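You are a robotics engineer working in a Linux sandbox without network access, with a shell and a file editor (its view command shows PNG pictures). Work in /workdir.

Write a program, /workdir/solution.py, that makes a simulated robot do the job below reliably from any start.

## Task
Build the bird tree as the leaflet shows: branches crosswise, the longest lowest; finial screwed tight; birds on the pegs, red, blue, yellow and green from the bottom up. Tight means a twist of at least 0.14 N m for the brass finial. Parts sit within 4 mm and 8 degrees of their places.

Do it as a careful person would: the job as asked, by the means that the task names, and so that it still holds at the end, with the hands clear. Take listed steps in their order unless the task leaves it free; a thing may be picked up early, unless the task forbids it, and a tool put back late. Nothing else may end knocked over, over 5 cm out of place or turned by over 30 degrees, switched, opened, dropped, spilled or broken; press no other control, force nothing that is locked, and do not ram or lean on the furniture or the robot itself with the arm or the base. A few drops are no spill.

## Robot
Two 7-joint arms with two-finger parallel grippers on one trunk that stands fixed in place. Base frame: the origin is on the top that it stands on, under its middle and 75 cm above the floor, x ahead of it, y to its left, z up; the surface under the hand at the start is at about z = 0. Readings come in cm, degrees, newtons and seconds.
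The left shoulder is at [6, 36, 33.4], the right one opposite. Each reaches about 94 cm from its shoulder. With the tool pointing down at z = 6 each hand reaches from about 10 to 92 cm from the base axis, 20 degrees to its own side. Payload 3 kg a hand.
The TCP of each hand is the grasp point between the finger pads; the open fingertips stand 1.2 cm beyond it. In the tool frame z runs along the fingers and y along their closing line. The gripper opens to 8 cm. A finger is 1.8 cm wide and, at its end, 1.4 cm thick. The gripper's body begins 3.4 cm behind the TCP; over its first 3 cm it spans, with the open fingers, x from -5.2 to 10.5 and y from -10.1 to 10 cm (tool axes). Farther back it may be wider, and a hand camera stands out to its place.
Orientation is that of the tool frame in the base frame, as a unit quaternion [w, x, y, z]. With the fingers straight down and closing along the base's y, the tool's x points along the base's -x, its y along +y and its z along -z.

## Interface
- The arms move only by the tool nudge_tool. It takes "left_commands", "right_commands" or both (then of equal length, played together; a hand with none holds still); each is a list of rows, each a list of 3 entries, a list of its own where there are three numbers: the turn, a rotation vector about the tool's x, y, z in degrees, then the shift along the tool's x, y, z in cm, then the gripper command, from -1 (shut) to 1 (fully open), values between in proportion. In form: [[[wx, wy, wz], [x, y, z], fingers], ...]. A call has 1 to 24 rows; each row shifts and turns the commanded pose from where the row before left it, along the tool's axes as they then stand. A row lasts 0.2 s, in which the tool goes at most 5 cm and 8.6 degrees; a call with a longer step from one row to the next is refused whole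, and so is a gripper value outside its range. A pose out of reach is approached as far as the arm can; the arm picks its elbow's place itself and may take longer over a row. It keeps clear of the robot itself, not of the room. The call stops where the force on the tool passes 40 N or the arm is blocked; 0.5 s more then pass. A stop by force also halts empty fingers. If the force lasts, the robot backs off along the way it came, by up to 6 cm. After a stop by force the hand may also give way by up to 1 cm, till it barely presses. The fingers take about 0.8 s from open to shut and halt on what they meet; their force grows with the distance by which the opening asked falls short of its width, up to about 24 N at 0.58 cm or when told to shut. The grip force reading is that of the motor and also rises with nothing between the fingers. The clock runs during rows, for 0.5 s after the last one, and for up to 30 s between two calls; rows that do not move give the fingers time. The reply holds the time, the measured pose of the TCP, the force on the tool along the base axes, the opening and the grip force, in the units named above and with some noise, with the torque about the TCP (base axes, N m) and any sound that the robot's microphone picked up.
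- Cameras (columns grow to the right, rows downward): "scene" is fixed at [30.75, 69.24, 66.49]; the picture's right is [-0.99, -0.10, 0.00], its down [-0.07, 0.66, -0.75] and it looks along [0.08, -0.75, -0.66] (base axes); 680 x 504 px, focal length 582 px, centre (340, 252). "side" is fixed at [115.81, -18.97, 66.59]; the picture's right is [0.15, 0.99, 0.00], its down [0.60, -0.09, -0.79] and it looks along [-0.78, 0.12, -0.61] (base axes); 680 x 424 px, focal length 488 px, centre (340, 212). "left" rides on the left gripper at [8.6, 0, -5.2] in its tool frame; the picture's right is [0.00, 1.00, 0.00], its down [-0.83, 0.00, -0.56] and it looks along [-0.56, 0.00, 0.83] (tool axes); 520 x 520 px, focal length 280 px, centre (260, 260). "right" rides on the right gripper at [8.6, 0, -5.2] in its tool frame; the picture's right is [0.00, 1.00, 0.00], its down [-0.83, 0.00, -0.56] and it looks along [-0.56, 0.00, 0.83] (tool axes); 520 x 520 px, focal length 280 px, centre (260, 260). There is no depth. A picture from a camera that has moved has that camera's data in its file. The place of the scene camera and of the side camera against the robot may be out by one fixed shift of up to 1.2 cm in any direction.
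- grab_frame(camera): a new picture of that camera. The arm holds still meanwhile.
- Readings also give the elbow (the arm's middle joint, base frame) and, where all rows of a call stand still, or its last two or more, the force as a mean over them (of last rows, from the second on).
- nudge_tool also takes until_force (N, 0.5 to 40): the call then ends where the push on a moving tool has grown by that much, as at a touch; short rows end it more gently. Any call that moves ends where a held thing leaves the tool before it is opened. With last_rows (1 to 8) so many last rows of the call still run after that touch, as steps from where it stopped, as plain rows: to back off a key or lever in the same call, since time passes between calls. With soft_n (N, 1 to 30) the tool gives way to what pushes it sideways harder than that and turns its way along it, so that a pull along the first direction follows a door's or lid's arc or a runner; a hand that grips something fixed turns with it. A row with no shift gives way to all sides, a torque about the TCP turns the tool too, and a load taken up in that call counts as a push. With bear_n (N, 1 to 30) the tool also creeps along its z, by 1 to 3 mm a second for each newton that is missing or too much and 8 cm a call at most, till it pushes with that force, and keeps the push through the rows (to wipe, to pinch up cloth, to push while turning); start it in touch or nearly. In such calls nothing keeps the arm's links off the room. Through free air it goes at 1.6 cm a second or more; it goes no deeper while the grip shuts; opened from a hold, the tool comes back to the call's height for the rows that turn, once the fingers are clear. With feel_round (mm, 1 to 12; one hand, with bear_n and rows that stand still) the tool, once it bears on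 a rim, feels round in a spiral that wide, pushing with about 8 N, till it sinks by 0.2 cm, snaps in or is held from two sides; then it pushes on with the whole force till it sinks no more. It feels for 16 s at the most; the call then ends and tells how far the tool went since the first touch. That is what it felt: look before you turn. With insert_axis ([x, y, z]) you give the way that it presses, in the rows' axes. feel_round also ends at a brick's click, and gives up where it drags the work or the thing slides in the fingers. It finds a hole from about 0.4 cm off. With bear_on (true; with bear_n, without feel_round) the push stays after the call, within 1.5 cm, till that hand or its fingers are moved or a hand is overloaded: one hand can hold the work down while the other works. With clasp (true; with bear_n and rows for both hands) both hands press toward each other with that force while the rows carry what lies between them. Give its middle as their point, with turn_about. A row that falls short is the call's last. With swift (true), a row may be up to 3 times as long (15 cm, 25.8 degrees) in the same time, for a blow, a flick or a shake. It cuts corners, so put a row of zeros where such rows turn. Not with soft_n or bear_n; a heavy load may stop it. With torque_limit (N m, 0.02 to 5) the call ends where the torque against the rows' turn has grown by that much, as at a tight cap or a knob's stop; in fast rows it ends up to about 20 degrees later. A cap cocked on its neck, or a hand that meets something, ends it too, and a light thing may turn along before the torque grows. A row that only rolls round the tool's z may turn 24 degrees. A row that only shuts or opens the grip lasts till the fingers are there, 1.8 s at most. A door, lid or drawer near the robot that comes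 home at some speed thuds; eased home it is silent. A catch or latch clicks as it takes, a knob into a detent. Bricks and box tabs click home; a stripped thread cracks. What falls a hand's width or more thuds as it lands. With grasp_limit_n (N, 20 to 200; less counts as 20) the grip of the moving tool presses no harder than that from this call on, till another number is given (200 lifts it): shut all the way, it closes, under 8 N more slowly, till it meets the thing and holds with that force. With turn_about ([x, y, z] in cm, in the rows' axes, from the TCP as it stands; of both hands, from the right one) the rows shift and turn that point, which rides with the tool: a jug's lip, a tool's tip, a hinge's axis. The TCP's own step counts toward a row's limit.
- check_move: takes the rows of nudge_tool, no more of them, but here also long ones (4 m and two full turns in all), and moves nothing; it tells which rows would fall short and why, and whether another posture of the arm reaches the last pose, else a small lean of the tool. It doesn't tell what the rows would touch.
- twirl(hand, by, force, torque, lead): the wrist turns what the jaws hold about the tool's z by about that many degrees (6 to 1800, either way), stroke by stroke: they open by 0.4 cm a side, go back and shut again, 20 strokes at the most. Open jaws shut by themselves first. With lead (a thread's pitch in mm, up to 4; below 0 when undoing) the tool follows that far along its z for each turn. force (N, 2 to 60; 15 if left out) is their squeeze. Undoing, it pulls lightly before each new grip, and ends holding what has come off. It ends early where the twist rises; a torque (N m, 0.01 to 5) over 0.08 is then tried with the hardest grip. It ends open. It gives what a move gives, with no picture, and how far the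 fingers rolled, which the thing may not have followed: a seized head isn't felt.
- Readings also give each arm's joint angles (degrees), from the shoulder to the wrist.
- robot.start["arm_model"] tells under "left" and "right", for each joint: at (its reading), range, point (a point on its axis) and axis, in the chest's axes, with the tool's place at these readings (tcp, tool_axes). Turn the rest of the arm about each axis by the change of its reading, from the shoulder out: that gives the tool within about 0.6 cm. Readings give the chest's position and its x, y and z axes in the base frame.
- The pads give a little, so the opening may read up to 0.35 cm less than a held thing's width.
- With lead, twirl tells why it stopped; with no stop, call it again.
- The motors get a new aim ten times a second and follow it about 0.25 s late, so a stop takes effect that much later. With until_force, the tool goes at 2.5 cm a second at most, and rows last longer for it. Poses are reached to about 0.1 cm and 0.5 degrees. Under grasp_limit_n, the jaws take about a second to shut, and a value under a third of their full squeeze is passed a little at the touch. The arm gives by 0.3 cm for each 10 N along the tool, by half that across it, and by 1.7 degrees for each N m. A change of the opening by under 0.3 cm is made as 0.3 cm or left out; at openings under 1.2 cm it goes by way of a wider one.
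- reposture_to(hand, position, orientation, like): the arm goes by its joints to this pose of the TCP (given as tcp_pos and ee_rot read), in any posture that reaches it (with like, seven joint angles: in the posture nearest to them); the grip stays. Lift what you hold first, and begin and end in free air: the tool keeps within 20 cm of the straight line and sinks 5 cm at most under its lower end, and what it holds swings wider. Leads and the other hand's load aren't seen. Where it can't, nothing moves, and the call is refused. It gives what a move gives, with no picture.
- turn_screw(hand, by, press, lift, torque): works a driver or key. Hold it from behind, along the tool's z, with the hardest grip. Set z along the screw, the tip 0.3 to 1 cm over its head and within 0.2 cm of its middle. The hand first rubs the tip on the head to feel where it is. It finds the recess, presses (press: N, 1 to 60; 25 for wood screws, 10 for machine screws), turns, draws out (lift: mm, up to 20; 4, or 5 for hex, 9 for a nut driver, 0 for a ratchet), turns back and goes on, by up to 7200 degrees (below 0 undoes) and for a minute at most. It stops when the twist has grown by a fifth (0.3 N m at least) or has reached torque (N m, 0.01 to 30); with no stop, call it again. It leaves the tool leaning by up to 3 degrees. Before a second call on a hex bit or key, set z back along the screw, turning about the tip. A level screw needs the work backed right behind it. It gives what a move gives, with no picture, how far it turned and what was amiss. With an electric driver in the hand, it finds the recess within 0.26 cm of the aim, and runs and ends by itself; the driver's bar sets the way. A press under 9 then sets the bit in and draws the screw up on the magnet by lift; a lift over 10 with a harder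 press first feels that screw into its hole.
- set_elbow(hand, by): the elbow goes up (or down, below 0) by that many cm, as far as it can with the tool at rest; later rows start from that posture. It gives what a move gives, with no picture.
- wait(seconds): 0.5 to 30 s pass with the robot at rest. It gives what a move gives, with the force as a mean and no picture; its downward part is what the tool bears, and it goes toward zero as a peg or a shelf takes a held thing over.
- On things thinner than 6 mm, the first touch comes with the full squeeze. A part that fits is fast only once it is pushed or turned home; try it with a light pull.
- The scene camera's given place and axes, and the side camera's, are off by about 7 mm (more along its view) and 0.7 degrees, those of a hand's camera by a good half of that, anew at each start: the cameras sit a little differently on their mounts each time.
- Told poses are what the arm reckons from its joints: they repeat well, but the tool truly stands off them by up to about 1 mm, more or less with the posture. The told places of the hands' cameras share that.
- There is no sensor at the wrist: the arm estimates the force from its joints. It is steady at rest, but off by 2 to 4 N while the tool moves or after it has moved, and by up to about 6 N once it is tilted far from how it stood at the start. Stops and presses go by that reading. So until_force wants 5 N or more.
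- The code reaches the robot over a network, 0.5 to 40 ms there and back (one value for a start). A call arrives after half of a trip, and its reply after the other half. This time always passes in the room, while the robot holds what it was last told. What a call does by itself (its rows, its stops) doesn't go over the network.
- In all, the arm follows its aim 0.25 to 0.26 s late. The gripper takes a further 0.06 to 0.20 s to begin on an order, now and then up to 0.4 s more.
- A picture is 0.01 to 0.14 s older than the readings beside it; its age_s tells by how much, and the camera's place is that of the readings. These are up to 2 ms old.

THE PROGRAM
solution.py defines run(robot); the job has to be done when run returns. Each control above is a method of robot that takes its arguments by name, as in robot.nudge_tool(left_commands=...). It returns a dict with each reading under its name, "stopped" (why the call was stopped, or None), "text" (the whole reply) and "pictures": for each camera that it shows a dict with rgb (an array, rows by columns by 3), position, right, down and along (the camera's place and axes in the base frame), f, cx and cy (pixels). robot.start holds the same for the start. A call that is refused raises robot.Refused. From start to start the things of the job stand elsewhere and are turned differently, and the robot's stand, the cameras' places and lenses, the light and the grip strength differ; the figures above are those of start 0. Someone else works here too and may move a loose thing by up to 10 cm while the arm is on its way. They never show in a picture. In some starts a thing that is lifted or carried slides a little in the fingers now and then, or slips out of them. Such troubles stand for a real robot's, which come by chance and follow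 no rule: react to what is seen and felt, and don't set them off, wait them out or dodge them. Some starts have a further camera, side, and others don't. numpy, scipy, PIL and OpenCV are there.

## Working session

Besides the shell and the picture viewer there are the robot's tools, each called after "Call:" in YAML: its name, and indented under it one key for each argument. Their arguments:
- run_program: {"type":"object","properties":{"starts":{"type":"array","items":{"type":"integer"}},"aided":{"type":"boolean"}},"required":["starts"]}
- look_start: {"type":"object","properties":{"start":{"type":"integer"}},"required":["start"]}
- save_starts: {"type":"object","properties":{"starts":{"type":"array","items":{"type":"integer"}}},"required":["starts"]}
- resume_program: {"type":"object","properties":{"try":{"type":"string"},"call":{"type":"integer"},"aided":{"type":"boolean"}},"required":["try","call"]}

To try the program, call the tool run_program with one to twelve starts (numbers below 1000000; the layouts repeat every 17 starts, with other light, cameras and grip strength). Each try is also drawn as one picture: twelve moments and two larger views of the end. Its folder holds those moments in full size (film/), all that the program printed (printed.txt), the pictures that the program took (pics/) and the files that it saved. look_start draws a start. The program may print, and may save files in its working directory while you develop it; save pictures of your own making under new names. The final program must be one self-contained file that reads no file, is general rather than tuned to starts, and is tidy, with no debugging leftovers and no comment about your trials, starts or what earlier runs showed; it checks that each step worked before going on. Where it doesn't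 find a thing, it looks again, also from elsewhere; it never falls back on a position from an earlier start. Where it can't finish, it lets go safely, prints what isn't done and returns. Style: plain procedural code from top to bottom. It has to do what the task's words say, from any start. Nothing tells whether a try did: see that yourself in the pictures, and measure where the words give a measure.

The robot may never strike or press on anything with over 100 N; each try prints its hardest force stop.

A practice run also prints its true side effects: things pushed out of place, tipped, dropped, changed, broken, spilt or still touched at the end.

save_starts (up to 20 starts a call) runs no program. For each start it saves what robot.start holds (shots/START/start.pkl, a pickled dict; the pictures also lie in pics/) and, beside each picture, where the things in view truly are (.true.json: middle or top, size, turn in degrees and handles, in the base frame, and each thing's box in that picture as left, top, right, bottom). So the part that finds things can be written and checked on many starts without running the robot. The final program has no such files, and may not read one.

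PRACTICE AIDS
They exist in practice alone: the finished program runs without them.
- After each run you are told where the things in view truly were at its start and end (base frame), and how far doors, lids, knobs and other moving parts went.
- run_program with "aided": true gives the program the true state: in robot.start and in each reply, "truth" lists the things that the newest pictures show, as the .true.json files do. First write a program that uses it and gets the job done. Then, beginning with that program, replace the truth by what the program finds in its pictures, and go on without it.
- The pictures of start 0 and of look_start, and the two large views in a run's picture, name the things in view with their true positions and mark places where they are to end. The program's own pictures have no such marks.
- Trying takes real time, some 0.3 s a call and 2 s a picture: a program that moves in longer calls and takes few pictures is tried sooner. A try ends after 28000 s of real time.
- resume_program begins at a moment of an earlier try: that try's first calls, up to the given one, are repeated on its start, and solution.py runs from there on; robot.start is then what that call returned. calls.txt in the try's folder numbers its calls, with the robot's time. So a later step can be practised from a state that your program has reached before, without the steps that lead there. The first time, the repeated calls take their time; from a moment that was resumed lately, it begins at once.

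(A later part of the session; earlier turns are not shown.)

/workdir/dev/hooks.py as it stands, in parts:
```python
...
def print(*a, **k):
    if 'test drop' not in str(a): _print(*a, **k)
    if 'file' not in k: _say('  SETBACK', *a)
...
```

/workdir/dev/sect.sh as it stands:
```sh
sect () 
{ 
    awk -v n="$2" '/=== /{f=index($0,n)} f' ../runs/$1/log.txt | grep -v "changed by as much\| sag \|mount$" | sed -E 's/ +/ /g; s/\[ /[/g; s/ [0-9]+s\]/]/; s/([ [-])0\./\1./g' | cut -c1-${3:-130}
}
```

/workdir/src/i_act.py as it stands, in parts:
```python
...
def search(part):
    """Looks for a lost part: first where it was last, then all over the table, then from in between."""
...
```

Call:
run_program:
  starts: [102,103,104,105,106,107,108,109]

```text
start 102: the program ran to its end; ended at 488 s after 319 calls; force stops 0; side effects: none; picture: runs/039_start102/film.png
truly, at the start (base frame, cm): square tree stem middle [53.5, -29.9, 2.5], turned -32.0 degrees; wooden spacer middle [48.6, 14.7, 1.4], turned -45.0 degrees; perching bird middle [26.1, 0.2, 3.1], turned 110.0 degrees; perching bird middle [22.8, 14.8, 3.1], turned 160.0 degrees; perching bird middle [9.6, 15.9, 3.1], turned 112.0 degrees; wooden spacer middle [33.2, 20.4, 2.8], turned -52.0 degrees; long branch middle [59.3, -20.7, 2.2], turned 135.0 degrees; perching bird middle [24.4, 5.9, 3.1], turned 134.0 degrees; longest branch middle [59.4, -28.3, 2.2], turned 135.0 degrees; wooden spacer middle [18.2, 25.0, 2.8], turned 161.0 degrees; perching bird middle [33.9, 12.1, 3.1], turned 51.0 degrees; perching bird middle [5.7, 11.4, 1.9], turned -58.0 degrees; perching bird middle [17.0, 9.3, 3.1], turned 124.0 degrees; wooden spacer middle [25.4, 31.3, 2.8], turned 140.0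 degrees; shortest branch middle [58.2, 2.7, 1.0], turned 128.0 degrees; perching bird middle [31.8, 6.1, 3.1], turned 74.0 degrees
truly, at the end (base frame, cm): square tree stem middle [42.1, -3.2, 11.8], turned 135.0 degrees; wooden spacer middle [42.1, -3.2, 5.6], turned -151.0 degrees; perching bird middle [26.1, 0.2, 3.1], turned 110.0 degrees; perching bird middle [22.8, 14.8, 3.1], turned 160.0 degrees; perching bird middle [9.6, 15.9, 3.1], turned 112.0 degrees; wooden spacer middle [42.1, -3.2, 9.8], turned -2.0 degrees; long branch middle [42.1, -3.2, 12.3], turned -134.0 degrees; perching bird middle [24.4, 5.9, 3.1], turned 134.0 degrees; longest branch middle [42.1, -3.3, 8.1], turned 134.0 degrees; wooden spacer middle [42.2, -3.2, 14.0], turned -151.0 degrees; perching bird middle [33.9, 12.1, 3.1], turned 51.0 degrees; perching bird middle [5.7, 11.4, 1.9], turned -58.0 degrees; perching bird middle [17.0, 9.3, 3.1], turned 124.0 degrees; wooden spacer middle [42.2, -3.2, 18.1], turned 154.0 degrees; shortest branch middle [42.2, -3.2, 20.7], turned -134.0 degrees; perching bird middle [31.8, 6.1, 3.1], turned 74.0 degrees
12 cm branch: it lies otherwise than it did
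Giving up: end of the test.
Not done: finial, first red bird, second red bird, first blue bird, second blue bird, first yellow bird, second yellow bird, first green bird, second green bird.

start 103: the program ran to its end; ended at 533 s after 339 calls; force stops 0; side effects: none; picture: runs/039_start103/film.png
truly, at the start (base frame, cm): square tree stem middle [41.7, -44.0, 2.5], turned -103.0 degrees; wooden spacer middle [68.6, 2.6, 1.4], turned -96.0 degrees; perching bird middle [43.0, -0.5, 3.1], turned -18.0 degrees; perching bird middle [49.2, 9.9, 3.1], turned 157.0 degrees; perching bird middle [58.6, 17.4, 3.1], turned 49.0 degrees; wooden spacer middle [58.4, 1.5, 2.8], turned -32.0 degrees; long branch middle [52.3, -41.5, 2.2], turned 90.0 degrees; perching bird middle [65.8, -1.8, 3.1], turned -89.0 degrees; longest branch middle [47.0, -47.0, 2.2], turned 90.0 degrees; wooden spacer middle [69.7, 18.1, 1.4], turned 90.0 degrees; perching bird middle [57.8, 7.7, 3.1], turned -150.0 degrees; perching bird middle [47.6, 24.8, 3.1], turned 45.0 degrees; perching bird middle [35.7, 20.1, 1.9], turned -60.0 degrees; wooden spacer middle [52.7, 19.2, 2.8], turned 35.0 degrees; shortest branch middle [63.6, -34.7, 2.2], turned 90.0 degrees; perching bird middle [69.3, -7.6, 1.9], turned -180.0 degrees
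truly, at the end (base frame, cm): square tree stem middle [52.5, -17.0, 11.8], turned -90.0 degrees; wooden spacer middle [52.4, -17.0, 9.8], turned 115.0 degrees; perching bird middle [43.0, -0.5, 3.1], turned -18.0 degrees; perching bird middle [49.2, 9.9, 3.1], turned 157.0 degrees; perching bird middle [58.6, 17.4, 3.1], turned 49.0 degrees; wooden spacer middle [52.5, -17.0, 18.1], turned -60.0 degrees; long branch middle [52.4, -17.0, 12.3], turned -179.0 degrees; perching bird middle [65.8, -1.8, 3.1], turned -89.0 degrees; longest branch middle [52.5, -17.0, 8.1], turned -90.0 degrees; wooden spacer middle [52.5, -17.1, 5.6], turned 43.0 degrees; perching bird middle [57.8, 7.7, 3.1], turned -150.0 degrees; perching bird middle [47.6, 24.8, 3.1], turned 45.0 degrees; perching bird middle [35.7, 20.1, 1.9], turned -60.0 degrees; wooden spacer middle [52.4, -17.1, 14.0], turned -27.0 degrees; shortest branch middle [52.4, -17.0, 20.7], turned -179.0 degrees; perching bird middle [69.3, -7.6, 1.9], turned -180.0 degrees
Giving up: end of the test.
Not done: finial, first red bird, second red bird, first blue bird, second blue bird, first yellow bird, second yellow bird, first green bird, second green bird.

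start 104: the program ran to its end; ended at 858 s after 569 calls; force stops 0; side effects: none; picture: runs/039_start104/film.png
truly, at the start (base frame, cm): square tree stem middle [41.7, -44.0, 2.5], turned -87.0 degrees; wooden spacer middle [59.5, -1.9, 2.8], turned -103.0 degrees; perching bird middle [34.2, 4.4, 1.1], turned 93.0 degrees; perching bird middle [51.6, 9.3, 3.1], turned 115.0 degrees; perching bird middle [70.6, 15.2, 1.1], turned -107.0 degrees; wooden spacer middle [64.6, 6.0, 2.8], turned -10.0 degrees; long branch middle [52.3, -41.5, 2.2], turned 90.0 degrees; perching bird middle [48.6, 2.2, 3.1], turned -8.0 degrees; longest branch middle [47.0, -47.0, 2.2], turned 90.0 degrees; wooden spacer middle [39.8, 21.9, 2.8], turned -14.0 degrees; perching bird middle [69.4, -3.7, 1.9], turned -17.0 degrees; perching bird middle [50.1, 19.2, 3.1], turned 134.0 degrees; perching bird middle [37.6, 8.1, 1.9], turned -165.0 degrees; wooden spacer middle [44.1, 11.7, 2.8], turned 26.0 degrees; shortest branch middle [67.8, -40.4, 1.9], turned -169.0 degrees; perching bird middle [61.9, -11.6, 3.1], turned -107.0 degrees
truly, at the end (base frame, cm): square tree stem middle [52.5, -17.0, 11.8], turned -89.0 degrees; wooden spacer middle [52.5, -17.0, 5.6], turned -84.0 degrees; perching bird middle [34.2, 4.4, 1.1], turned 93.0 degrees; perching bird middle [51.6, 9.3, 3.1], turned 115.0 degrees; perching bird middle [70.6, 15.2, 1.1], turned -107.0 degrees; wooden spacer middle [52.5, -17.0, 14.0], turned -72.0 degrees; long branch middle [52.5, -17.0, 12.3], turned 0.0 degrees; perching bird middle [48.6, 2.2, 3.1], turned -8.0 degrees; longest branch middle [52.5, -17.0, 8.1], turned 90.0 degrees; wooden spacer middle [39.8, 21.9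, 2.8], turned -14.0 degrees; perching bird middle [69.4, -3.7, 1.9], turned -17.0 degrees; perching bird middle [50.1, 19.2, 3.1], turned 134.0 degrees; perching bird middle [37.6, 8.1, 1.9], turned -165.0 degrees; wooden spacer middle [52.5, -17.0, 9.8], turned -70.0 degrees; shortest branch middle [67.8, -40.4, 1.9], turned -169.0 degrees; perching bird middle [61.9, -11.6, 3.1], turned -107.0 degrees
23 cm branch: it is not where it was
15 cm branch: the right arm fell short
15 cm branch: it is not seen in its place
15 cm branch: there is no room to take it
15 cm branch: there is no room to take it
15 cm branch: there is no room to take it
15 cm branch: there is no room to take it
15 cm branch: there is no room to take it
15 cm branch: there is no room to take it
15 cm branch: there is no room to take it
15 cm branch: there is no room to take it
15 cm branch: there is no room to take it
15 cm branch: there is no room to take it
15 cm branch: there is no room to take it
15 cm branch: there is no room to take it
15 cm branch: there is no room to take it
15 cm branch: there is no room to take it
15 cm branch: there is no room to take it
15 cm branch: there is no room to take it
15 cm branch: there is no room to take it
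15 cm branch: there is no room to take it
15 cm branch: there is no room to take it
15 cm branch: there is no room to take it
Giving up: the 15 cm branch could not be put on.
Not done: 15 cm branch, spacer 4, 12 cm branch, finial, first red bird, second red bird, first blue bird, second blue bird, first yellow bird, second yellow bird, first green bird, second green bird.

start 105: the program ran to its end; ended at 512 s after 340 calls; force stops 0; side effects: none; picture: runs/039_start105/film.png
truly, at the start (base frame, cm): square tree stem middle [41.7, -44.0, 2.5], turned -102.0 degrees; wooden spacer middle [58.6, -2.9, 2.8], turned -91.0 degrees; perching bird middle [70.0, 4.1, 1.9], turned -9.0 degrees; perching bird middle [51.6, 9.3, 3.1], turned 115.0 degrees; perching bird middle [43.9, 24.7, 3.1], turned -55.0 degrees; wooden spacer middle [65.5, -13.0, 2.8], turned -151.0 degrees; long branch middle [52.3, -41.5, 2.2], turned 90.0 degrees; perching bird middle [69.2, -5.6, 1.9], turned -74.0 degrees; longest branch middle [47.0, -47.0, 2.2], turned 90.0 degrees; wooden spacer middle [55.2, 23.7, 2.8], turned -8.0 degrees; perching bird middle [59.3, 4.9, 3.1], turned -147.0 degrees; perching bird middle [57.3, 17.3, 3.1], turned 31.0 degrees; perching bird middle [35.0, 6.0, 1.1], turned 126.0 degrees; wooden spacer middle [37.1, 18.2, 2.1], turned -146.0 degrees; shortest branch middle [65.6, -20.2, 2.2], turned -25.0 degrees; perching bird middle [68.7, 9.2, 1.9], turned 101.0 degrees
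truly, at the end (base frame, cm): square tree stem middle [52.5, -17.0, 11.8], turned -89.0 degrees; wooden spacer middle [52.5, -17.0, 18.1], turned -87.0 degrees; perching bird middle [70.0, 4.1, 1.9], turned -9.0 degrees; perching bird middle [51.6, 9.3, 3.1], turned 115.0 degrees; perching bird middle [43.9, 24.7, 3.1], turned -55.0 degrees; wooden spacer middle [52.6, -17.0, 14.0], turned -123.0 degrees; long branch middle [52.5, -17.0, 12.3], turned 1.0 degrees; perching bird middle [69.2, -5.6, 1.9], turned -74.0 degrees; longest branch middle [52.5, -17.0, 8.1], turned 91.0 degrees; wooden spacer middle [52.5, -17.0, 9.8], turned 26.0 degrees; perching bird middle [59.3, 4.9, 3.1], turned -147.0 degrees; perching bird middle [57.3, 17.3, 3.1], turned 31.0 degrees; perching bird middle [35.0, 6.0, 1.1], turned 126.0 degrees; wooden spacer middle [52.5, -17.0, 5.6], turned -154.0 degrees; shortest branch middle [52.5, -16.9, 20.7], turned 1.0 degrees; perching bird middle [68.7, 9.2, 1.9], turned 101.0 degrees
Giving up: end of the test.
Not done: finial, first red bird, second red bird, first blue bird, second blue bird, first yellow bird, second yellow bird, first green bird, second green bird.

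start 106: the program ran to its end; ended at 847 s after 585 calls; force stops 0; side effects: none; picture: runs/039_start106/film.png
truly, at the start (base frame, cm): square tree stem middle [41.7, -44.0, 2.5], turned -83.0 degrees; wooden spacer middle [69.2, -9.5, 1.6], turned -99.0 degrees; perching bird middle [50.2, -1.1, 3.1], turned 39.0 degrees; perching bird middle [51.6, 9.3, 3.1], turned 115.0 degrees; perching bird middle [39.8, 15.0, 3.1], turned 39.0 degrees; wooden spacer middle [64.4, 5.1, 2.8], turned 4.0 degrees; long branch middle [52.3, -41.5, 2.2], turned 90.0 degrees; perching bird middle [55.9, 3.4, 3.1], turned 133.0 degrees; longest branch middle [47.0, -47.0, 2.2], turned 90.0 degrees; wooden spacer middle [68.1, 11.3, 1.6], turned 130.0 degrees; perching bird middle [41.9, 0.6, 3.1], turned 133.0 degrees; perching bird middle [57.9, 21.1, 3.1], turned 81.0 degrees; perching bird middle [34.2, 10.9, 1.9], turned -139.0 degrees; wooden spacer middle [49.1, 22.6, 2.8], turned 157.0 degrees; shortest branch middle [68.7, -23.0, 1.0], turned -100.0 degrees; perching bird middle [60.7, -2.6, 3.1], turned -31.0 degrees
truly, at the end (base frame, cm): square tree stem middle [52.6, -17.0, 11.8], turned 91.0 degrees; wooden spacer middle [52.5, -17.0, 18.1], turned -43.0 degrees; perching bird middle [50.2, -1.1, 3.1], turned 39.0 degrees; perching bird middle [51.6, 9.3, 3.1], turned 115.0 degrees; perching bird middle [39.8, 15.0, 3.1], turned 39.0 degrees; wooden spacer middle [52.6, -16.9, 9.8], turned -57.0 degrees; long branch middle [52.6, -17.0, 12.3], turned 1.0 degrees; perching bird middle [55.9, 3.4, 3.1], turned 133.0 degrees; longest branch middle [52.5, -17.0, 8.1], turned -89.0 degrees; wooden spacer middle [52.6, -17.0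, 14.0], turned 40.0 degrees; perching bird middle [41.9, 0.6, 3.1], turned 133.0 degrees; perching bird middle [57.9, 21.1, 3.1], turned 81.0 degrees; perching bird middle [34.2, 10.9, 1.9], turned -139.0 degrees; wooden spacer middle [52.5, -17.0, 5.6], turned 67.0 degrees; shortest branch middle [52.7, -17.0, 20.7], turned -179.0 degrees; perching bird middle [60.7, -2.6, 3.1], turned -31.0 degrees
stem: it would not go on
12 cm branch: the right arm fell short
12 cm branch: it is not seen in its place
Giving up: end of the test.
Not done: finial, first red bird, second red bird, first blue bird, second blue bird, first yellow bird, second yellow bird, first green bird, second green bird.

start 107: the program ran to its end; ended at 577 s after 383 calls; force stops 0; side effects: none; picture: runs/039_start107/film.png
truly, at the start (base frame, cm): square tree stem middle [41.7, -44.0, 2.5], turned -85.0 degrees; wooden spacer middle [67.5, -10.3, 1.6], turned 63.0 degrees; perching bird middle [43.0, 0.0, 3.1], turned -120.0 degrees; perching bird middle [37.1, 9.3, 1.9], turned -167.0 degrees; perching bird middle [49.1, 15.2, 3.1], turned -79.0 degrees; wooden spacer middle [65.2, 5.4, 2.8], turned 87.0 degrees; long branch middle [52.3, -41.5, 2.2], turned 90.0 degrees; perching bird middle [69.4, -0.7, 1.9], turned 116.0 degrees; longest branch middle [47.0, -47.0, 2.2], turned 90.0 degrees; wooden spacer middle [37.6, 18.1, 1.6], turned 111.0 degrees; perching bird middle [63.1, -1.9, 3.1], turned 158.0 degrees; perching bird middle [48.6, 25.9, 3.1], turned -47.0 degrees; perching bird middle [51.0, 9.8, 3.1], turned -84.0 degrees; wooden spacer middle [68.9, 12.4, 1.4], turned 94.0 degrees; shortest branch middle [69.0, -43.0, 1.0], turned 75.0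 degrees; perching bird middle [57.2, 2.7, 3.1], turned 73.0 degrees
truly, at the end (base frame, cm): square tree stem middle [52.5, -17.0, 11.8], turned 91.0 degrees; wooden spacer middle [52.5, -17.0, 9.8], turned 94.0 degrees; perching bird middle [43.0, 0.0, 3.1], turned -120.0 degrees; perching bird middle [37.1, 9.3, 1.9], turned -167.0 degrees; perching bird middle [49.1, 15.2, 3.1], turned -79.0 degrees; wooden spacer middle [52.5, -17.0, 18.1], turned 82.0 degrees; long branch middle [52.5, -17.1, 12.3], turned -179.0 degrees; perching bird middle [69.4, -0.7, 1.9], turned 116.0 degrees; longest branch middle [52.5, -17.0, 8.1], turned -89.0 degrees; wooden spacer middle [52.5, -17.0, 14.0], turned 113.0 degrees; perching bird middle [63.1, -1.9, 3.1], turned 158.0 degrees; perching bird middle [48.6, 25.9, 3.1], turned -47.0 degrees; perching bird middle [51.0, 9.8, 3.1], turned -84.0 degrees; wooden spacer middle [52.5, -17.0, 5.6], turned 160.0 degrees; shortest branch middle [52.5, -17.1, 20.7], turned 1.0 degrees; perching bird middle [57.2, 2.7, 3.1], turned 73.0 degrees
spacer 2: it is not where it was
Giving up: end of the test.
Not done: finial, first red bird, second red bird, first blue bird, second blue bird, first yellow bird, second yellow bird, first green bird, second green bird.

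start 108: the program ran to its end; ended at 526 s after 343 calls; force stops 0; side effects: none; picture: runs/039_start108/film.png
truly, at the start (base frame, cm): square tree stem middle [41.7, -44.0, 2.5], turned -79.0 degrees; wooden spacer middle [68.5, -0.6, 1.6], turned 52.0 degrees; perching bird middle [61.3, -3.9, 3.1], turned 3.0 degrees; perching bird middle [51.6, 9.3, 3.1], turned 115.0 degrees; perching bird middle [40.5, 24.7, 3.1], turned -91.0 degrees; wooden spacer middle [58.4, 6.8, 2.8], turned -101.0 degrees; long branch middle [52.3, -41.5, 2.2], turned 90.0 degrees; perching bird middle [51.6, 2.9, 3.1], turned 103.0 degrees; longest branch middle [47.0, -47.0, 2.2], turned 90.0 degrees; wooden spacer middle [44.9, 19.1, 2.8], turned -84.0 degrees; perching bird middle [42.3, 4.7, 3.1], turned 69.0 degrees; perching bird middle [46.1, 12.5, 3.1], turned -161.0 degrees; perching bird middle [36.1, 10.3, 1.9], turned -178.0 degrees; wooden spacer middle [51.1, 22.0, 2.8], turned -3.0 degrees; shortest branch middle [65.2, -40.7, 2.2], turned -80.0 degrees; perching bird middle [69.7, -10.6, 1.6], turned 111.0 degrees
truly, at the end (base frame, cm): square tree stem middle [52.5, -17.0, 11.8], turned -90.0 degrees; wooden spacer middle [52.5, -17.0, 18.1], turned 111.0 degrees; perching bird middle [61.3, -3.9, 3.1], turned 3.0 degrees; perching bird middle [51.6, 9.3, 3.1], turned 115.0 degrees; perching bird middle [40.5, 24.7, 3.1], turned -91.0 degrees; wooden spacer middle [52.4, -17.0, 9.8], turned -94.0 degrees; long branch middle [52.5, -17.0, 12.3], turned -180.0 degrees; perching bird middle [51.6, 2.9, 3.1], turned 103.0 degrees; longest branch middle [52.5, -17.0, 8.1], turned 90.0 degrees; wooden spacer middle [52.5, -17.0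, 14.0], turned -113.0 degrees; perching bird middle [42.3, 4.7, 3.1], turned 69.0 degrees; perching bird middle [46.1, 12.5, 3.1], turned -161.0 degrees; perching bird middle [36.1, 10.3, 1.9], turned -178.0 degrees; wooden spacer middle [52.5, -17.0, 5.6], turned 39.0 degrees; shortest branch middle [52.5, -17.0, 20.7], turned 1.0 degrees; perching bird middle [69.7, -10.6, 1.6], turned 111.0 degrees
Giving up: end of the test.
Not done: finial, first red bird, second red bird, first blue bird, second blue bird, first yellow bird, second yellow bird, first green bird, second green bird.

start 109: the program ran to its end; ended at 466 s after 302 calls; force stops 0; side effects: none; picture: runs/039_start109/film.png
truly, at the start (base frame, cm): square tree stem middle [41.7, -44.0, 2.5], turned -95.0 degrees; wooden spacer middle [60.4, 4.8, 2.8], turned 113.0 degrees; perching bird middle [69.4, 7.0, 1.9], turned -51.0 degrees; perching bird middle [49.6, 9.0, 3.1], turned -99.0 degrees; perching bird middle [64.3, 23.3, 3.1], turned 165.0 degrees; wooden spacer middle [69.3, -10.0, 1.6], turned 86.0 degrees; long branch middle [52.3, -41.5, 2.2], turned 90.0 degrees; perching bird middle [60.6, -0.6, 3.1], turned -130.0 degrees; longest branch middle [47.0, -47.0, 2.2], turned 90.0 degrees; wooden spacer middle [55.1, 21.9, 2.8], turned -160.0 degrees; perching bird middle [36.7, 4.5, 1.9], turned 168.0 degrees; perching bird middle [57.4, 11.6, 3.1], turned 61.0 degrees; perching bird middle [34.0, 8.1, 1.7], turned -64.0 degrees; wooden spacer middle [44.3, 23.1, 2.8], turned 105.0 degrees; shortest branch middle [68.5, -37.9, 1.6], turned -64.0 degrees; perching bird middle [51.8, -3.1, 3.1], turned 29.0 degrees
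truly, at the end (base frame, cm): square tree stem middle [52.5, -16.9, 11.8], turned -90.0 degrees; wooden spacer middle [52.5, -16.9, 14.0], turned 117.0 degrees; perching bird middle [69.4, 7.0, 1.9], turned -51.0 degrees; perching bird middle [49.6, 9.0, 3.1], turned -99.0 degrees; perching bird middle [64.3, 23.3, 3.1], turned 166.0 degrees; wooden spacer middle [52.6, -16.9, 18.1], turned 145.0 degrees; long branch middle [52.5, -17.0, 12.3], turned 180.0 degrees; perching bird middle [53.2, 0.9, 3.1], turned -127.0 degrees; longest branch middle [52.5, -16.9, 8.1], turned -89.0 degrees; wooden spacer middle [52.5, -17.0, 5.6], turned 121.0 degrees; perching bird middle [36.7, 4.5, 1.9], turned 168.0 degrees; perching bird middle [57.4, 11.6, 3.1], turned 61.0 degrees; perching bird middle [34.0, 8.1, 1.7], turned -64.0 degrees; wooden spacer middle [52.5, -16.9, 9.8], turned 137.0 degrees; shortest branch middle [52.6, -16.9, 20.7], turned 1.0 degrees; perching bird middle [51.8, -3.1, 3.1], turned 29.0 degrees
Giving up: end of the test.
Not done: finial, first red bird, second red bird, first blue bird, second blue bird, first yellow bird, second yellow bird, first green bird, second green bird.
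```

```bash
cd /workdir; for s in 102 103 104 105 106 107 108 109; do echo "$s: $(grep -E 'DROP|  lean |handed|leant|struck' runs/039_start$s/log.txt | sed -E 's/^\[[0-9]+ [0-9]+s\] +//; s/DROP ([0-9]+) cm branch.*/|\1/; s/slope /s/; s/\.0//g' | tr '\n' ' ' | cut -c1-300)"; done; cd dev; . ./sect.sh; sect 039_start104 "15 cm branch" 200 | head -48; sect 039_start106 "12 cm branch" 200
```

```text
102: 
103: |15 lean 2 s0 
104: |23 lean 4 s3 lean 2 s2 |15 lean 89 s-0 lean 91 s0 lean 90 s0 lean 91 s0 lean 91 s0 lean 91 s0 lean 91 s0 lean 91 s0 lean 91 s0 lean 91 s0 lean 90 s0 lean 91 s0 lean 91 s0 lean 90 s0 lean 90 s0 lean 91 s0 lean 91 s0 lean 91 s0 lean 91 s0 lean 91 s0 
105: |23 lean 2 s-1 
106: |20 lean 174 s5 handed over |12 lean 146 s0 handed over 
107: lean 0 s-0 
108: |23 lean 1 s0 lean 1 s1 
109: 
[291] === 15 cm branch [4.96 -32. 1.23] lean 2 real 769
[291] grasp right w2.8 g0.3 (5.0 -32.0 2.9 h-90 t-20 r2) [2s]
[296] refit 15 cm branch q0.80/0.80 moved [.03 -.03 -.02] rot 3 
[296] grasp right w2.8 g0.3 (5.0 -32.0 2.9 h-90 t-20 r-1) [1s]
[298] feel (5.0 -32.0 2.9 h-90 t-20 r-1) short .00 off [. .03 .02] F [-2.9, -.4, .6] w4.5
[301] in hand q0.66 w2.7 d[-.01 .01 -.02] r[-.36 1.43 -.29] 
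[303] DROP 15 cm branch [5.29 -34.31 15.61] lean 104.0
[306] SETBACK 15 cm branch: the right arm fell short
[307] seat (0.0 .0 17.2 h-89 t-18 r-1) drop 3.0
[311] in hand q0.14 w4.8 d[-.02 -.05 -.01] r[-1.63 -1.34 -2.7 ] 
[311] mate q0.68 d[.03 .01 -. ] r[-.04 .8 1.55] 
[311] seat (-.1 .0 17.2 h-91 t-20 r-3) drop 3.0
[315] feel (-.1 .0 21.6 h-91 t-20 r-3) short .00 off [-.06 .03 -. ] F [-1.4, .2, .4] w4.8
[316] in hand q0.17 w4.8 d[-.01 .01 -.11] r[-.19 -.39 -.59] 
[317] feel (-.1 .0 20.2 h-91 t-20 r-3) short .00 off [-.03 -.05 -.05] F [-.4, -.6, .0] w4.8
[323] mate q0.63 d[.02 .02 .03] r[-.64 .13 -1.44] 
[323] seated False q0.11 d[-.01 .01 -.25] r[3.12 -.99 -3.1 ] 
[325] mate q0.64 d[.01 . . ] r[-.04 -.14 -.28] 
[325] seated False q0.12 d[-.22 -.14 -.06] r[-.7 -1.04 1.91] 
[328] mate q0.63 d[. -.01 .03] r[-.15 -.08 1.49] 
[328] seated False q0.15 d[-.16 .02 -.23] r[.73 2.53 -.49] 
[332] mate q0.62 d[-.1 -.04 -.02] r[.68 -1.15 -1.16] 
[332] seated False q0.15 d[-.27 -.03 -.22] r[-.53 -.09 -5.59] 
[332] SETBACK 15 cm branch: it is not seen in its place
[332] search
[343] refit first green bird q0.64/0.71 moved [.04 -.01 . ] rot 1 
[343] find [('15 cm branch', '[4.59 -8.31 2.6 ] ')] [.73, .67, .48, .43] [7s]
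[343] search done None 
[343] lean 89.0 slope -.0
[343] TIGHT 15 cm branch True
[343] no grasp
[343] SETBACK 15 cm branch: there is no room to take it
[343] search
[352] find [('15 cm branch', '[4.6 -8.31 2.59] ')] [.78, .78, .48, .39] [6s]
[352] search done None 
[352] lean 91.0 slope .0
[352] TIGHT 15 cm branch True
[352] no grasp
[352] SETBACK 15 cm branch: there is no room to take it
[352] search
[364] find [('15 cm branch', '[4.59 -8.32 2.59] ')] [.79, .79, .48, .48] [6s]
[364] search done None 
[364] lean 90.0 slope .0
[364] TIGHT 15 cm branch True
[364] no grasp
[364] SETBACK 15 cm branch: there is no room to take it
[364] search
[376] find [('15 cm branch', '[4.6 -8.32 2.59] ')] [.76, .76, .48, .48] [6s]
[452] === 12 cm branch [16.16 -6.01 .07] lean 1 real 1076
[452] grasp right w1.8 g1.1 (16.7 -2.9 1.8 h80 t-31 r-1) [0s]
[458] refit 12 cm branch q0.73/0.73 moved [.07 .02 .09] rot 2 
[458] grasp right w1.8 g1.1 (16.8 -2.9 2.0 h80 t-32 r1) [0s]
[461] feel (16.8 -2.9 2.0 h80 t-32 r1) short .00 off [-.01 -.01 .01] F [1.0, .3, .1] w3.26
[464] in hand q0.71 w1.66 d[-.04 . .17] r[.27 .62 .39] 
[467] DROP 12 cm branch [2.62 -34.89 15.87] lean 104.0
[470] SETBACK 12 cm branch: the right arm fell short
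[471] seat (-3.1 -.1 21.6 h-179 t-30 r1) drop .0
[475] in hand q0.20 w3.76 d[.08 -.08 -.02] r[-.2 -1.37 .45] 
[475] mate q0.66 d[-.03 .04 .03] r[-.25 -.16 -.54] 
[475] seat (-3.0 -.0 21.6 h-178 t-31 r0) drop .0
[479] feel (-3.0 -.0 21.8 h-178 t-31 r0) short .00 off [-.07 .01 -.03] F [-1.1, -.2, 2.7] w3.76
[480] in hand q0.29 w3.76 d[.21 .03 .88] r[-1.61 18.02 3.3 ] 
[481] feel (-3.0 -.0 21.6 h-178 t-31 r0) short .00 off [-.05 .02 -.01] F [-1.3, -.1, 3.2] w3.76
[487] mate q0.57 d[.01 . -.03] r[-.03 .12 -.25] 
[487] seated False q0.14 d[.15 -.11 .34] r[1.5 1.31 -.79] 
[489] mate q0.67 d[.02 .01 .14] r[-.07 .23 1.02] 
[489] seated False q0.15 d[.01 -.29 -.22] r[-.02 -.27 -1.86] 
[492] mate q0.72 d[. -.07 -.02] r[.31 -.08 -.98] 
[492] seated False q0.12 d[-.15 .06 .15] r[.94 -.96 1.4 ] 
[495] mate q0.71 d[-.01 -. .01] r[-.27 -.13 .5 ] 
[495] seated False q0.17 d[.02 .01 -.3 ] r[-3.46 -.6 3.37] 
[495] SETBACK 12 cm branch: it is not seen in its place
[495] search
[505] find [('12 cm branch', 'no')] [.22, .0, .0, .0] [1s]
[529] find [('12 cm branch', '[-4.08 -36.5 2.78] ')] [.8, .8, .36, .35] [5s]
[529] search done None 
[529] lean 146.0 slope .0
[529] grasp right w1.8 g7.2 (-.3 -34.0 3.5 h-146 t0 r16) [4s]
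[535] refit 12 cm branch q0.79/0.79 moved [-.03 .03 .03] rot 0 
[535] grasp right w1.8 g7.2 (-.4 -34.0 3.6 h-146 t0 r17) [1s]
[537] feel (-.4 -34.0 3.6 h-146 t0 r17) short .00 off [-.01 -.07 -.01] F [-1.0, 1.0, 1.2] w3.76
[540] in hand q0.85 w1.68 d[.02 . -.02] r[1.32 .37 -.01] 
[540] hand over
[545] in hand q0.81 w1.66 d[.01 -. -.02] r[.06 .01 -.01] 
[547] feel (-.3 18.5 41.6 h46 t117 r-42) short .00 off [. -.06 -.04] F [.0, .6, -.6] w4.48
[552] in hand q0.63 w1.7 d[.12 .06 .23] r[.2 .85 .36] 
[552] handed over
[552] put_down
[555] feel (10.4 34.4 2.7 h90 t1 r0) short .00 off [.06 -.02 .05] F [.3, -.4, -.7] w1.7
[557] put_down done None 
[557] grasp left w2.8 g0.0 (10.5 30.0 2.6 h90 t0 r0) [1s]
[562] refit 12 cm branch q0.77/0.77 moved [.05 -.16 . ] rot 0 
[562] grasp left w2.8 g0.0 (10.5 29.8 2.6 h90 t-0 r0) [0s]
[564] feel (10.5 29.8 2.6 h90 t-0 r0) short .00 off [.02 .02 -.01] F [-.2, -.6, .0] w4.6
[567] in hand q0.64 w2.7 d[.11 .08 .09] r[.53 .6 .12] 
[567] seat (-.0 .0 21.3 h1 t1 r1) drop .0
[571] in hand q0.65 w2.7 d[.01 . .01] r[.45 -1.1 -. ] 
[571] mate q0.61 d[.11 .02 -.15] r[.16 .2 -1.26] 
[571] seat (0.1 .1 21.2 h1 t-0 r1) drop .0
[575] feel (0.1 .1 21.4 h1 t-0 r1) short .00 off [.07 -.02 -.01] F [.6, -.4, -1.1] w2.7
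[576] in hand q0.61 w2.7 d[.02 . -.02] r[. .1 -. ] 
[577] feel (0.1 .1 21.2 h1 t-0 r1) short .00 off [.08 -.03 .01] F [.0, -.7, -.5] w2.7
[584] mate q0.54 d[-.02 .23 .13] r[-.64 -.11 .6 ] 
[584] seated True q0.66 d[-.14 -.26 -.31] r[-1.16 .71 -.6 ] 
[584] SETBACK Giving up: end of the test.
[585] SETBACK Not done: finial, first red bird, second red bird, first blue bird, second blue bird, first yellow bird, second yellow bird, first green bird, second green bird.
[585] END real 1313 cpu 143 MB 419 ['finial', 'first red bird', 'second red bird', 'first blue bird', 'second blue bird', 'first yellow bird', 'second yellow bird', 'first green bird', 'second green b
```

View /workdir/runs/039_start104/ov/0352_find_branch.jpg

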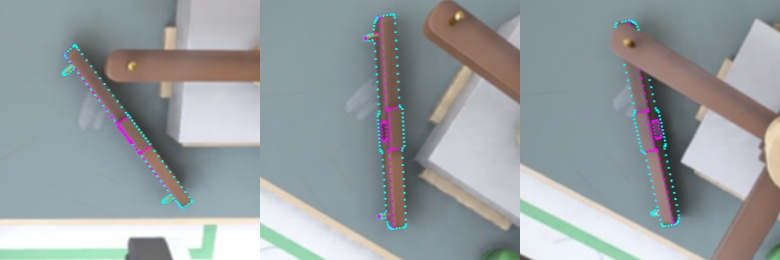

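```bash
cd /workdir; ls runs/039_start104/ck runs/039_start104/fits | tr '\n' ' '; grep -h -B1 -A12 "w1.0" runs/0[0-3]*/log.txt | grep -E "grasp .* w1.0|seat|SETBACK" | head -30 | cut -c1-160
```

```text
runs/039_start104/ck: 110.pkl 120.pkl 139.pkl 188.pkl 205.pkl 216.pkl 236.pkl 248.pkl 265.pkl 275.pkl 291.pkl 307.pkl 59.pkl 69.pkl  runs/039_start104/fits: 0064_refit.pkl 0069_hand.pkl 0074_hand.pkl 0074_mate.pkl 0103_hand.pkl 0110_mate.pkl 0110_seat.pkl 0115_refit.pkl 0120_hand.pkl 0125_hand.pkl 0125_mate.pkl 0130_hand.pkl 0139_mate.pkl 0139_seat.pkl 0145_refit.pkl 0150_hand.pkl 0170_refit.pkl 0183_refit.pkl 0188_hand.pkl 0193_hand.pkl 0193_mate.pkl 0198_hand.pkl 0205_mate.pkl 0205_seat.pkl 0211_refit.pkl 0216_hand.pkl 0221_hand.pkl 0221_mate.pkl 0226_hand.pkl 0236_mate.pkl 0236_seat.pkl 0243_refit.pkl 0248_hand.pkl 0252_hand.pkl 0252_mate.pkl 0257_hand.pkl 0265_mate.pkl 0265_seat.pkl 0270_refit.pkl 0275_hand.pkl 0279_hand.pkl 0279_mate.pkl 0284_hand.pkl 0291_mate.pkl 0291_seat.pkl 0296_refit.pkl 0301_hand.pkl 0311_hand.pkl 0311_mate.pkl 0316_hand.pkl 0323_mate.pkl 0323_seat.pkl 0325_mate.pkl 0325_seat.pkl 0328_mate.pkl 0328_seat.pkl 0332_mate.pkl 0332_seat.pkl 0343_refit.pkl [360 518s]   grasp right w1.0 g3.4 c6.8 (14.9 -31.4 2.6 h-91 t10 r9)  [1s]
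[366 527s]   grasp right w1.0 g3.4 c6.8 (14.9 -31.3 2.6 h-91 t9 r9)  [0s]
[371 534s]   seat (-3.1 1.5 20.3 h-10 t-162 r-89) drop 0.0
[371 534s]   SETBACK 12 cm branch: a move was refused: it found no way there; nothing moved
[371 534s]   seat (-3.1 1.5 20.3 h-10 t-162 r-89) drop 0.0
[371 534s]   SETBACK 12 cm branch: a move was refused: it found no way there; nothing moved
[371 534s]   seat None
[376 546s]   grasp right w1.0 g1.8 c5.6 (12.1 -20.8 2.7 h120 t-9 r-0)  [1s]
[381 554s]   grasp right w1.0 g2.4 c5.5 (12.0 -20.6 3.2 h120 t-10 r-0)  [0s]
[386 561s]   seat (3.1 -0.4 20.2 h176 t-15 r89) drop 0.0
[391 568s]   seat (3.1 -0.4 20.3 h-151 t19 r89) drop 0.0
[404 585s]   seated True q0.69 d[-0.04 -0.03 -0.14] r[-1.73 -0.14 -1.17] err[-0.07 -0.15 -0.12] l1.4/0 h179/-1.0
[204 316s]   grasp right w1.0 g2.4 c7.1 (-5.4 -24.3 3.2 h-75 t20 r-0)  [1s]
[209 330s]   grasp right w1.0 g2.4 c6.8 (-5.4 -24.3 3.2 h-75 t20 r-0)  [1s]
[214 336s]   seat (0.5 3.1 7.7 h-42 t67 r90) drop 7.0
[219 343s]   seat (0.5 3.1 7.6 h-112 t-3 r90) drop 7.0
[232 363s]   seated True q0.76 d[-0.03  0.05 -0.01] r[ 0.33 -0.04  0.85] err[ 0.01 -0.01 -0.08] l0.1/0 h90/90.0
[318 494s]   grasp right w1.0 g3.4 (14.9 -31.4 2.6 h90 t-10 r-9) [1s]
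[323 500s]   grasp right w1.0 g3.4 (14.9 -31.4 2.6 h89 t-10 r-9) [0s]
[328 507s]   seat (3.1 -1.1 20.2 h-33 t137 r90) drop 0.0
[333 514s]   seat (3.1 -1.3 20.3 h-18 t153 r88) drop 0.0
[347 533s]   seated True q0.73 d[-0.06 -0.09 -0.1 ] r[-1.57  0.02 -1.64] 
[323 503s]   grasp right w1.0 g3.4 (14.9 -31.3 2.6 h-91 t10 r9) [0s]
[329 513s]   grasp right w1.0 g3.4 (14.9 -31.3 2.6 h-91 t9 r9) [1s]
[334 521s]   seat (-3.1 0.9 20.2 h-103 t-68 r-90) drop 0.0
[340 530s]   seat (-3.0 0.9 20.3 h-23 t-145 r-89) drop 0.0
```

```bash
cd /workdir; python - <<'EOF'
import glob,re
n=0;runs=0;slipruns=0
for f in sorted(glob.glob('runs/0*/log.txt')):
    L=open(f).read().split('\n')
    if any('DROP' in l for l in L) or not L[0].startswith('[') or '=== stem' not in ''.join(L[:12]): continue
    runs+=1;out=[]
    for i,l in enumerate(L):
        if 'SETBACK' in l and ('left the tool' in l or 'slipped' in l):
            name=l.split('SETBACK ')[1].split(':')[0]
            prev=[x for x in L[max(0,i-6):i] if ' seat ' in x or 'feel' in x or 'put_down' in x or 'twirl' in x]
            stage=prev[-1].split()[2] if prev else '?'
            nx=next((x for x in L[i:i+14] if 'find' in x and name in x and "'no'" not in x),'')
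            p=re.search(re.escape(name)+r"', '\[(.*?)\]",nx)
            out.append(f"{name.replace(' cm branch','br').replace('first ','').replace('second ','').replace(' bird','')}/{stage}@"+(','.join(f'{float(a):.0f}' for a in p.group(1).split()) if p else '?'))
    if out: slipruns+=1;n+=len(out);print(f[5:17],' '.join(out))
print(runs,slipruns,n)
EOF
```

```text
013_start1/l stopped (right hand)/seat@? stopped (right hand)/seat@?
015_start19/ spacer 1/feel@?
015_start31/ 23br/seat@?
016_start28/ 23br/seat@?
016_start30/ 15br/feel@?
019_start40/ stem/seat@?
020_start58/ 23br/seat@11,6,1
023_start73/ 23br/feel@-5,-30,1 20br/feel@-0,-25,1
035_start88/ 23br/feel@-6,-30,1 15br/seat@11,-19,1
035_start94/ 20br/seat@2,-30,3
035_start95/ 20br/seat@-0,-31,1
57 11 14
```

```bash
cd /workdir; python - <<'EOF'
import glob,re,collections
C=collections.Counter();S=collections.Counter()
for f in sorted(glob.glob('runs/0*/log.txt')):
    L=open(f).read().split('\n')
    if any('DROP' in l for l in L) or not L[0].startswith('[') or '=== stem' not in ''.join(L[:12]): continue
    part=None;g=None;rows=[]
    for i,l in enumerate(L):
        if '===' in l: part=l.split('=== ')[1][:12]
        if '  grasp ' in l: g=l
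        if '  in hand' in l and 'feel' in L[i-1] and g and i>1 and 'grasp' in L[i-2]+L[i-3]:
            rows.append((part,g))
        if 'SETBACK' in l and ('left the tool' in l or 'slipped' in l): print(f[5:16],part,l.split(']')[0],g.split('grasp ')[1][:60], '| nth',len(rows))
    for l in L:
        m=re.search(r'in hand q(\S+) w\S+ d\[(.*?)\] r\[(.*?)\]',l)
        if '===' in l: part=l.split('=== ')[1][:12]
        if m:
            d=[float(a) for a in m.group(2).split()];r=[float(a) for a in m.group(3).split()]
            if max(map(abs,d))>.45 and float(m.group(1))>.5: print('      slide',f[5:16],part,d,r)
    for part,g in rows:
        if 'branch' in part: m=re.search(r'w(\S+) g(\S+).* t(\S+) r',g);C[(m.group(1),m.group(2),round(float(m.group(3)),-1))]+=1
print(C.most_common(14))
EOF
```

```text
013_start1/ stem [-10.79 [70 118s right w1.2 g1.7 c4.3 (-10.6 -27.1 3.2 h90 t-0 r-15)  [0s] | nth 1
013_start1/ 23 cm branch [146 241s right w1.8 g1.0 c3.9 (-5.5 -32.7 3.0 h90 t-30 r-2)  [0s] | nth 4
015_start19 spacer 1 [ 6 [106 164s right w3.0 g0.5 c4.5 (7.3 14.9 3.8 h150 t-45 r0)  [0s] | nth 1
      slide 015_start19 spacer 1 [ 6 [-0.73, 0.02, 0.93] [-1.85, -3.11, -0.25]
      slide 015_start23 finial [16.2 [0.07, 0.01, 0.61] [0.5, 1.71, -0.27]
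015_start31 23 cm branch [428 503s right w1.8 g1.0 c3.9 (-5.5 -32.7 2.9 h90 t-30 r-0)  [1s] | nth 4
      slide 016_start26 spacer 4 [-7 [0.51, 0.02, 0.07] [0.45, 0.18, -1.73]
016_start28 23 cm branch [131 201s right w1.8 g1.0 c3.9 (-5.5 -32.7 3.0 h90 t-30 r0)  [1s] | nth 3
016_start30 15 cm branch [252 395s right w2.8 g0.3 c2.8 (5.0 -31.9 2.9 h90 t-30 r1)  [1s] | nth 6
019_start40 stem [-10.82 [70 113s right w1.2 g1.1 c3.7 (-10.7 -27.0 3.0 h90 t-0 r-8)  [2s] | nth 1
020_start58 23 cm branch [125 196s right w1.8 g1.0 (-5.5 -32.7 2.9 h90 t-30 r-1) [1s] | nth 3
023_start73 23 cm branch [123 194s right w1.8 g1.0 (-5.5 -32.7 2.9 h90 t-30 r-0) [1s] | nth 2
023_start73 20 cm branch [196 305s right w1.8 g1.0 (-0.2 -27.2 2.9 h90 t-30 r0) [1s] | nth 4
      slide 035_start85 12 cm branch [0.47, -0.13, 0.05] [0.65, 1.17, -6.08]
035_start88 23 cm branch [148 222s right w1.8 g1.0 (-5.5 -32.7 2.9 h90 t-30 r-0) [1s] | nth 2
035_start88 15 cm branch [288 432s right w2.8 g0.3 (5.0 -32.0 2.9 h90 t-20 r-0) [0s] | nth 7
035_start94 20 cm branch [190 299s right w1.8 g1.0 (-0.2 -27.2 2.9 h90 t-30 r-1) [1s] | nth 5
035_start95 20 cm branch [206 331s right w2.8 g0.3 (-0.2 -24.4 2.9 h90 t-10 r0) [1s] | nth 6
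      slide 035_start96 second blue  [-0.83, 0.0, 1.1] [0.53, -4.6, -0.09]
[(('1.8', '1.0', -30.0), 90), (('2.8', '0.3', -20.0), 43), (('2.8', '0.3', -30.0), 20), (('1.8', '1.0', -20.0), 15), (('2.8', '0.0', -20.0), 7), (('2.8', '0.3', -10.0), 7), (('1.8', '1.1', -30.0), 6), (('2.8', '0.0', -0.0), 6), (('0.4', '5.0', 0.0), 5), (('1.8', '1.1', -20.0), 4), (('2.8', '0.3', -40.0), 2), (('1.0', '3.4', 10.0), 2), (('1.8', '1.8', -20.0), 1), (('1.8', '1.0', -40.0), 1)]
```

```bash
cd /workdir; ls; wc -l src/*.py; cat mk.sh; ls runs | tail -30
```

```text
dev
mk.sh
pics
runs
shots
solution.py
src
start0
   112 src/a_base.py
   145 src/b_shapes.py
   339 src/c_arm.py
   111 src/d_see.py
   205 src/e_fit.py
   102 src/f_survey.py
   230 src/g_find.py
   386 src/h_plan.py
   533 src/i_act.py
  2163 total
#!/bin/bash
# mk.sh [run call [experiment.py]]  builds solution.py with practice hooks
cd /workdir
(for f in src/*.py; do cat $f; echo; done; if [ -n "$1" ]; then echo "_RESUME=('$1',$2)"; else echo "_RESUME=None"; fi; cat dev/hooks.py $3) > solution.py
python -c "import ast;ast.parse(open('solution.py').read())" && python -m pyflakes solution.py 2>/dev/null | grep -v "redefinition of unused '_'" | head
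028_start76
029_start76
030_start76
031_start76
032_start76
033_start76
034_start76
035_start85
035_start86
035_start87
035_start88
035_start89
035_start91
035_start93
035_start94
035_start95
035_start96
035_start98
035_start99
036_start94
037_start94
038_start85
039_start102
039_start103
039_start104
039_start105
039_start106
039_start107
039_start108
039_start109
```

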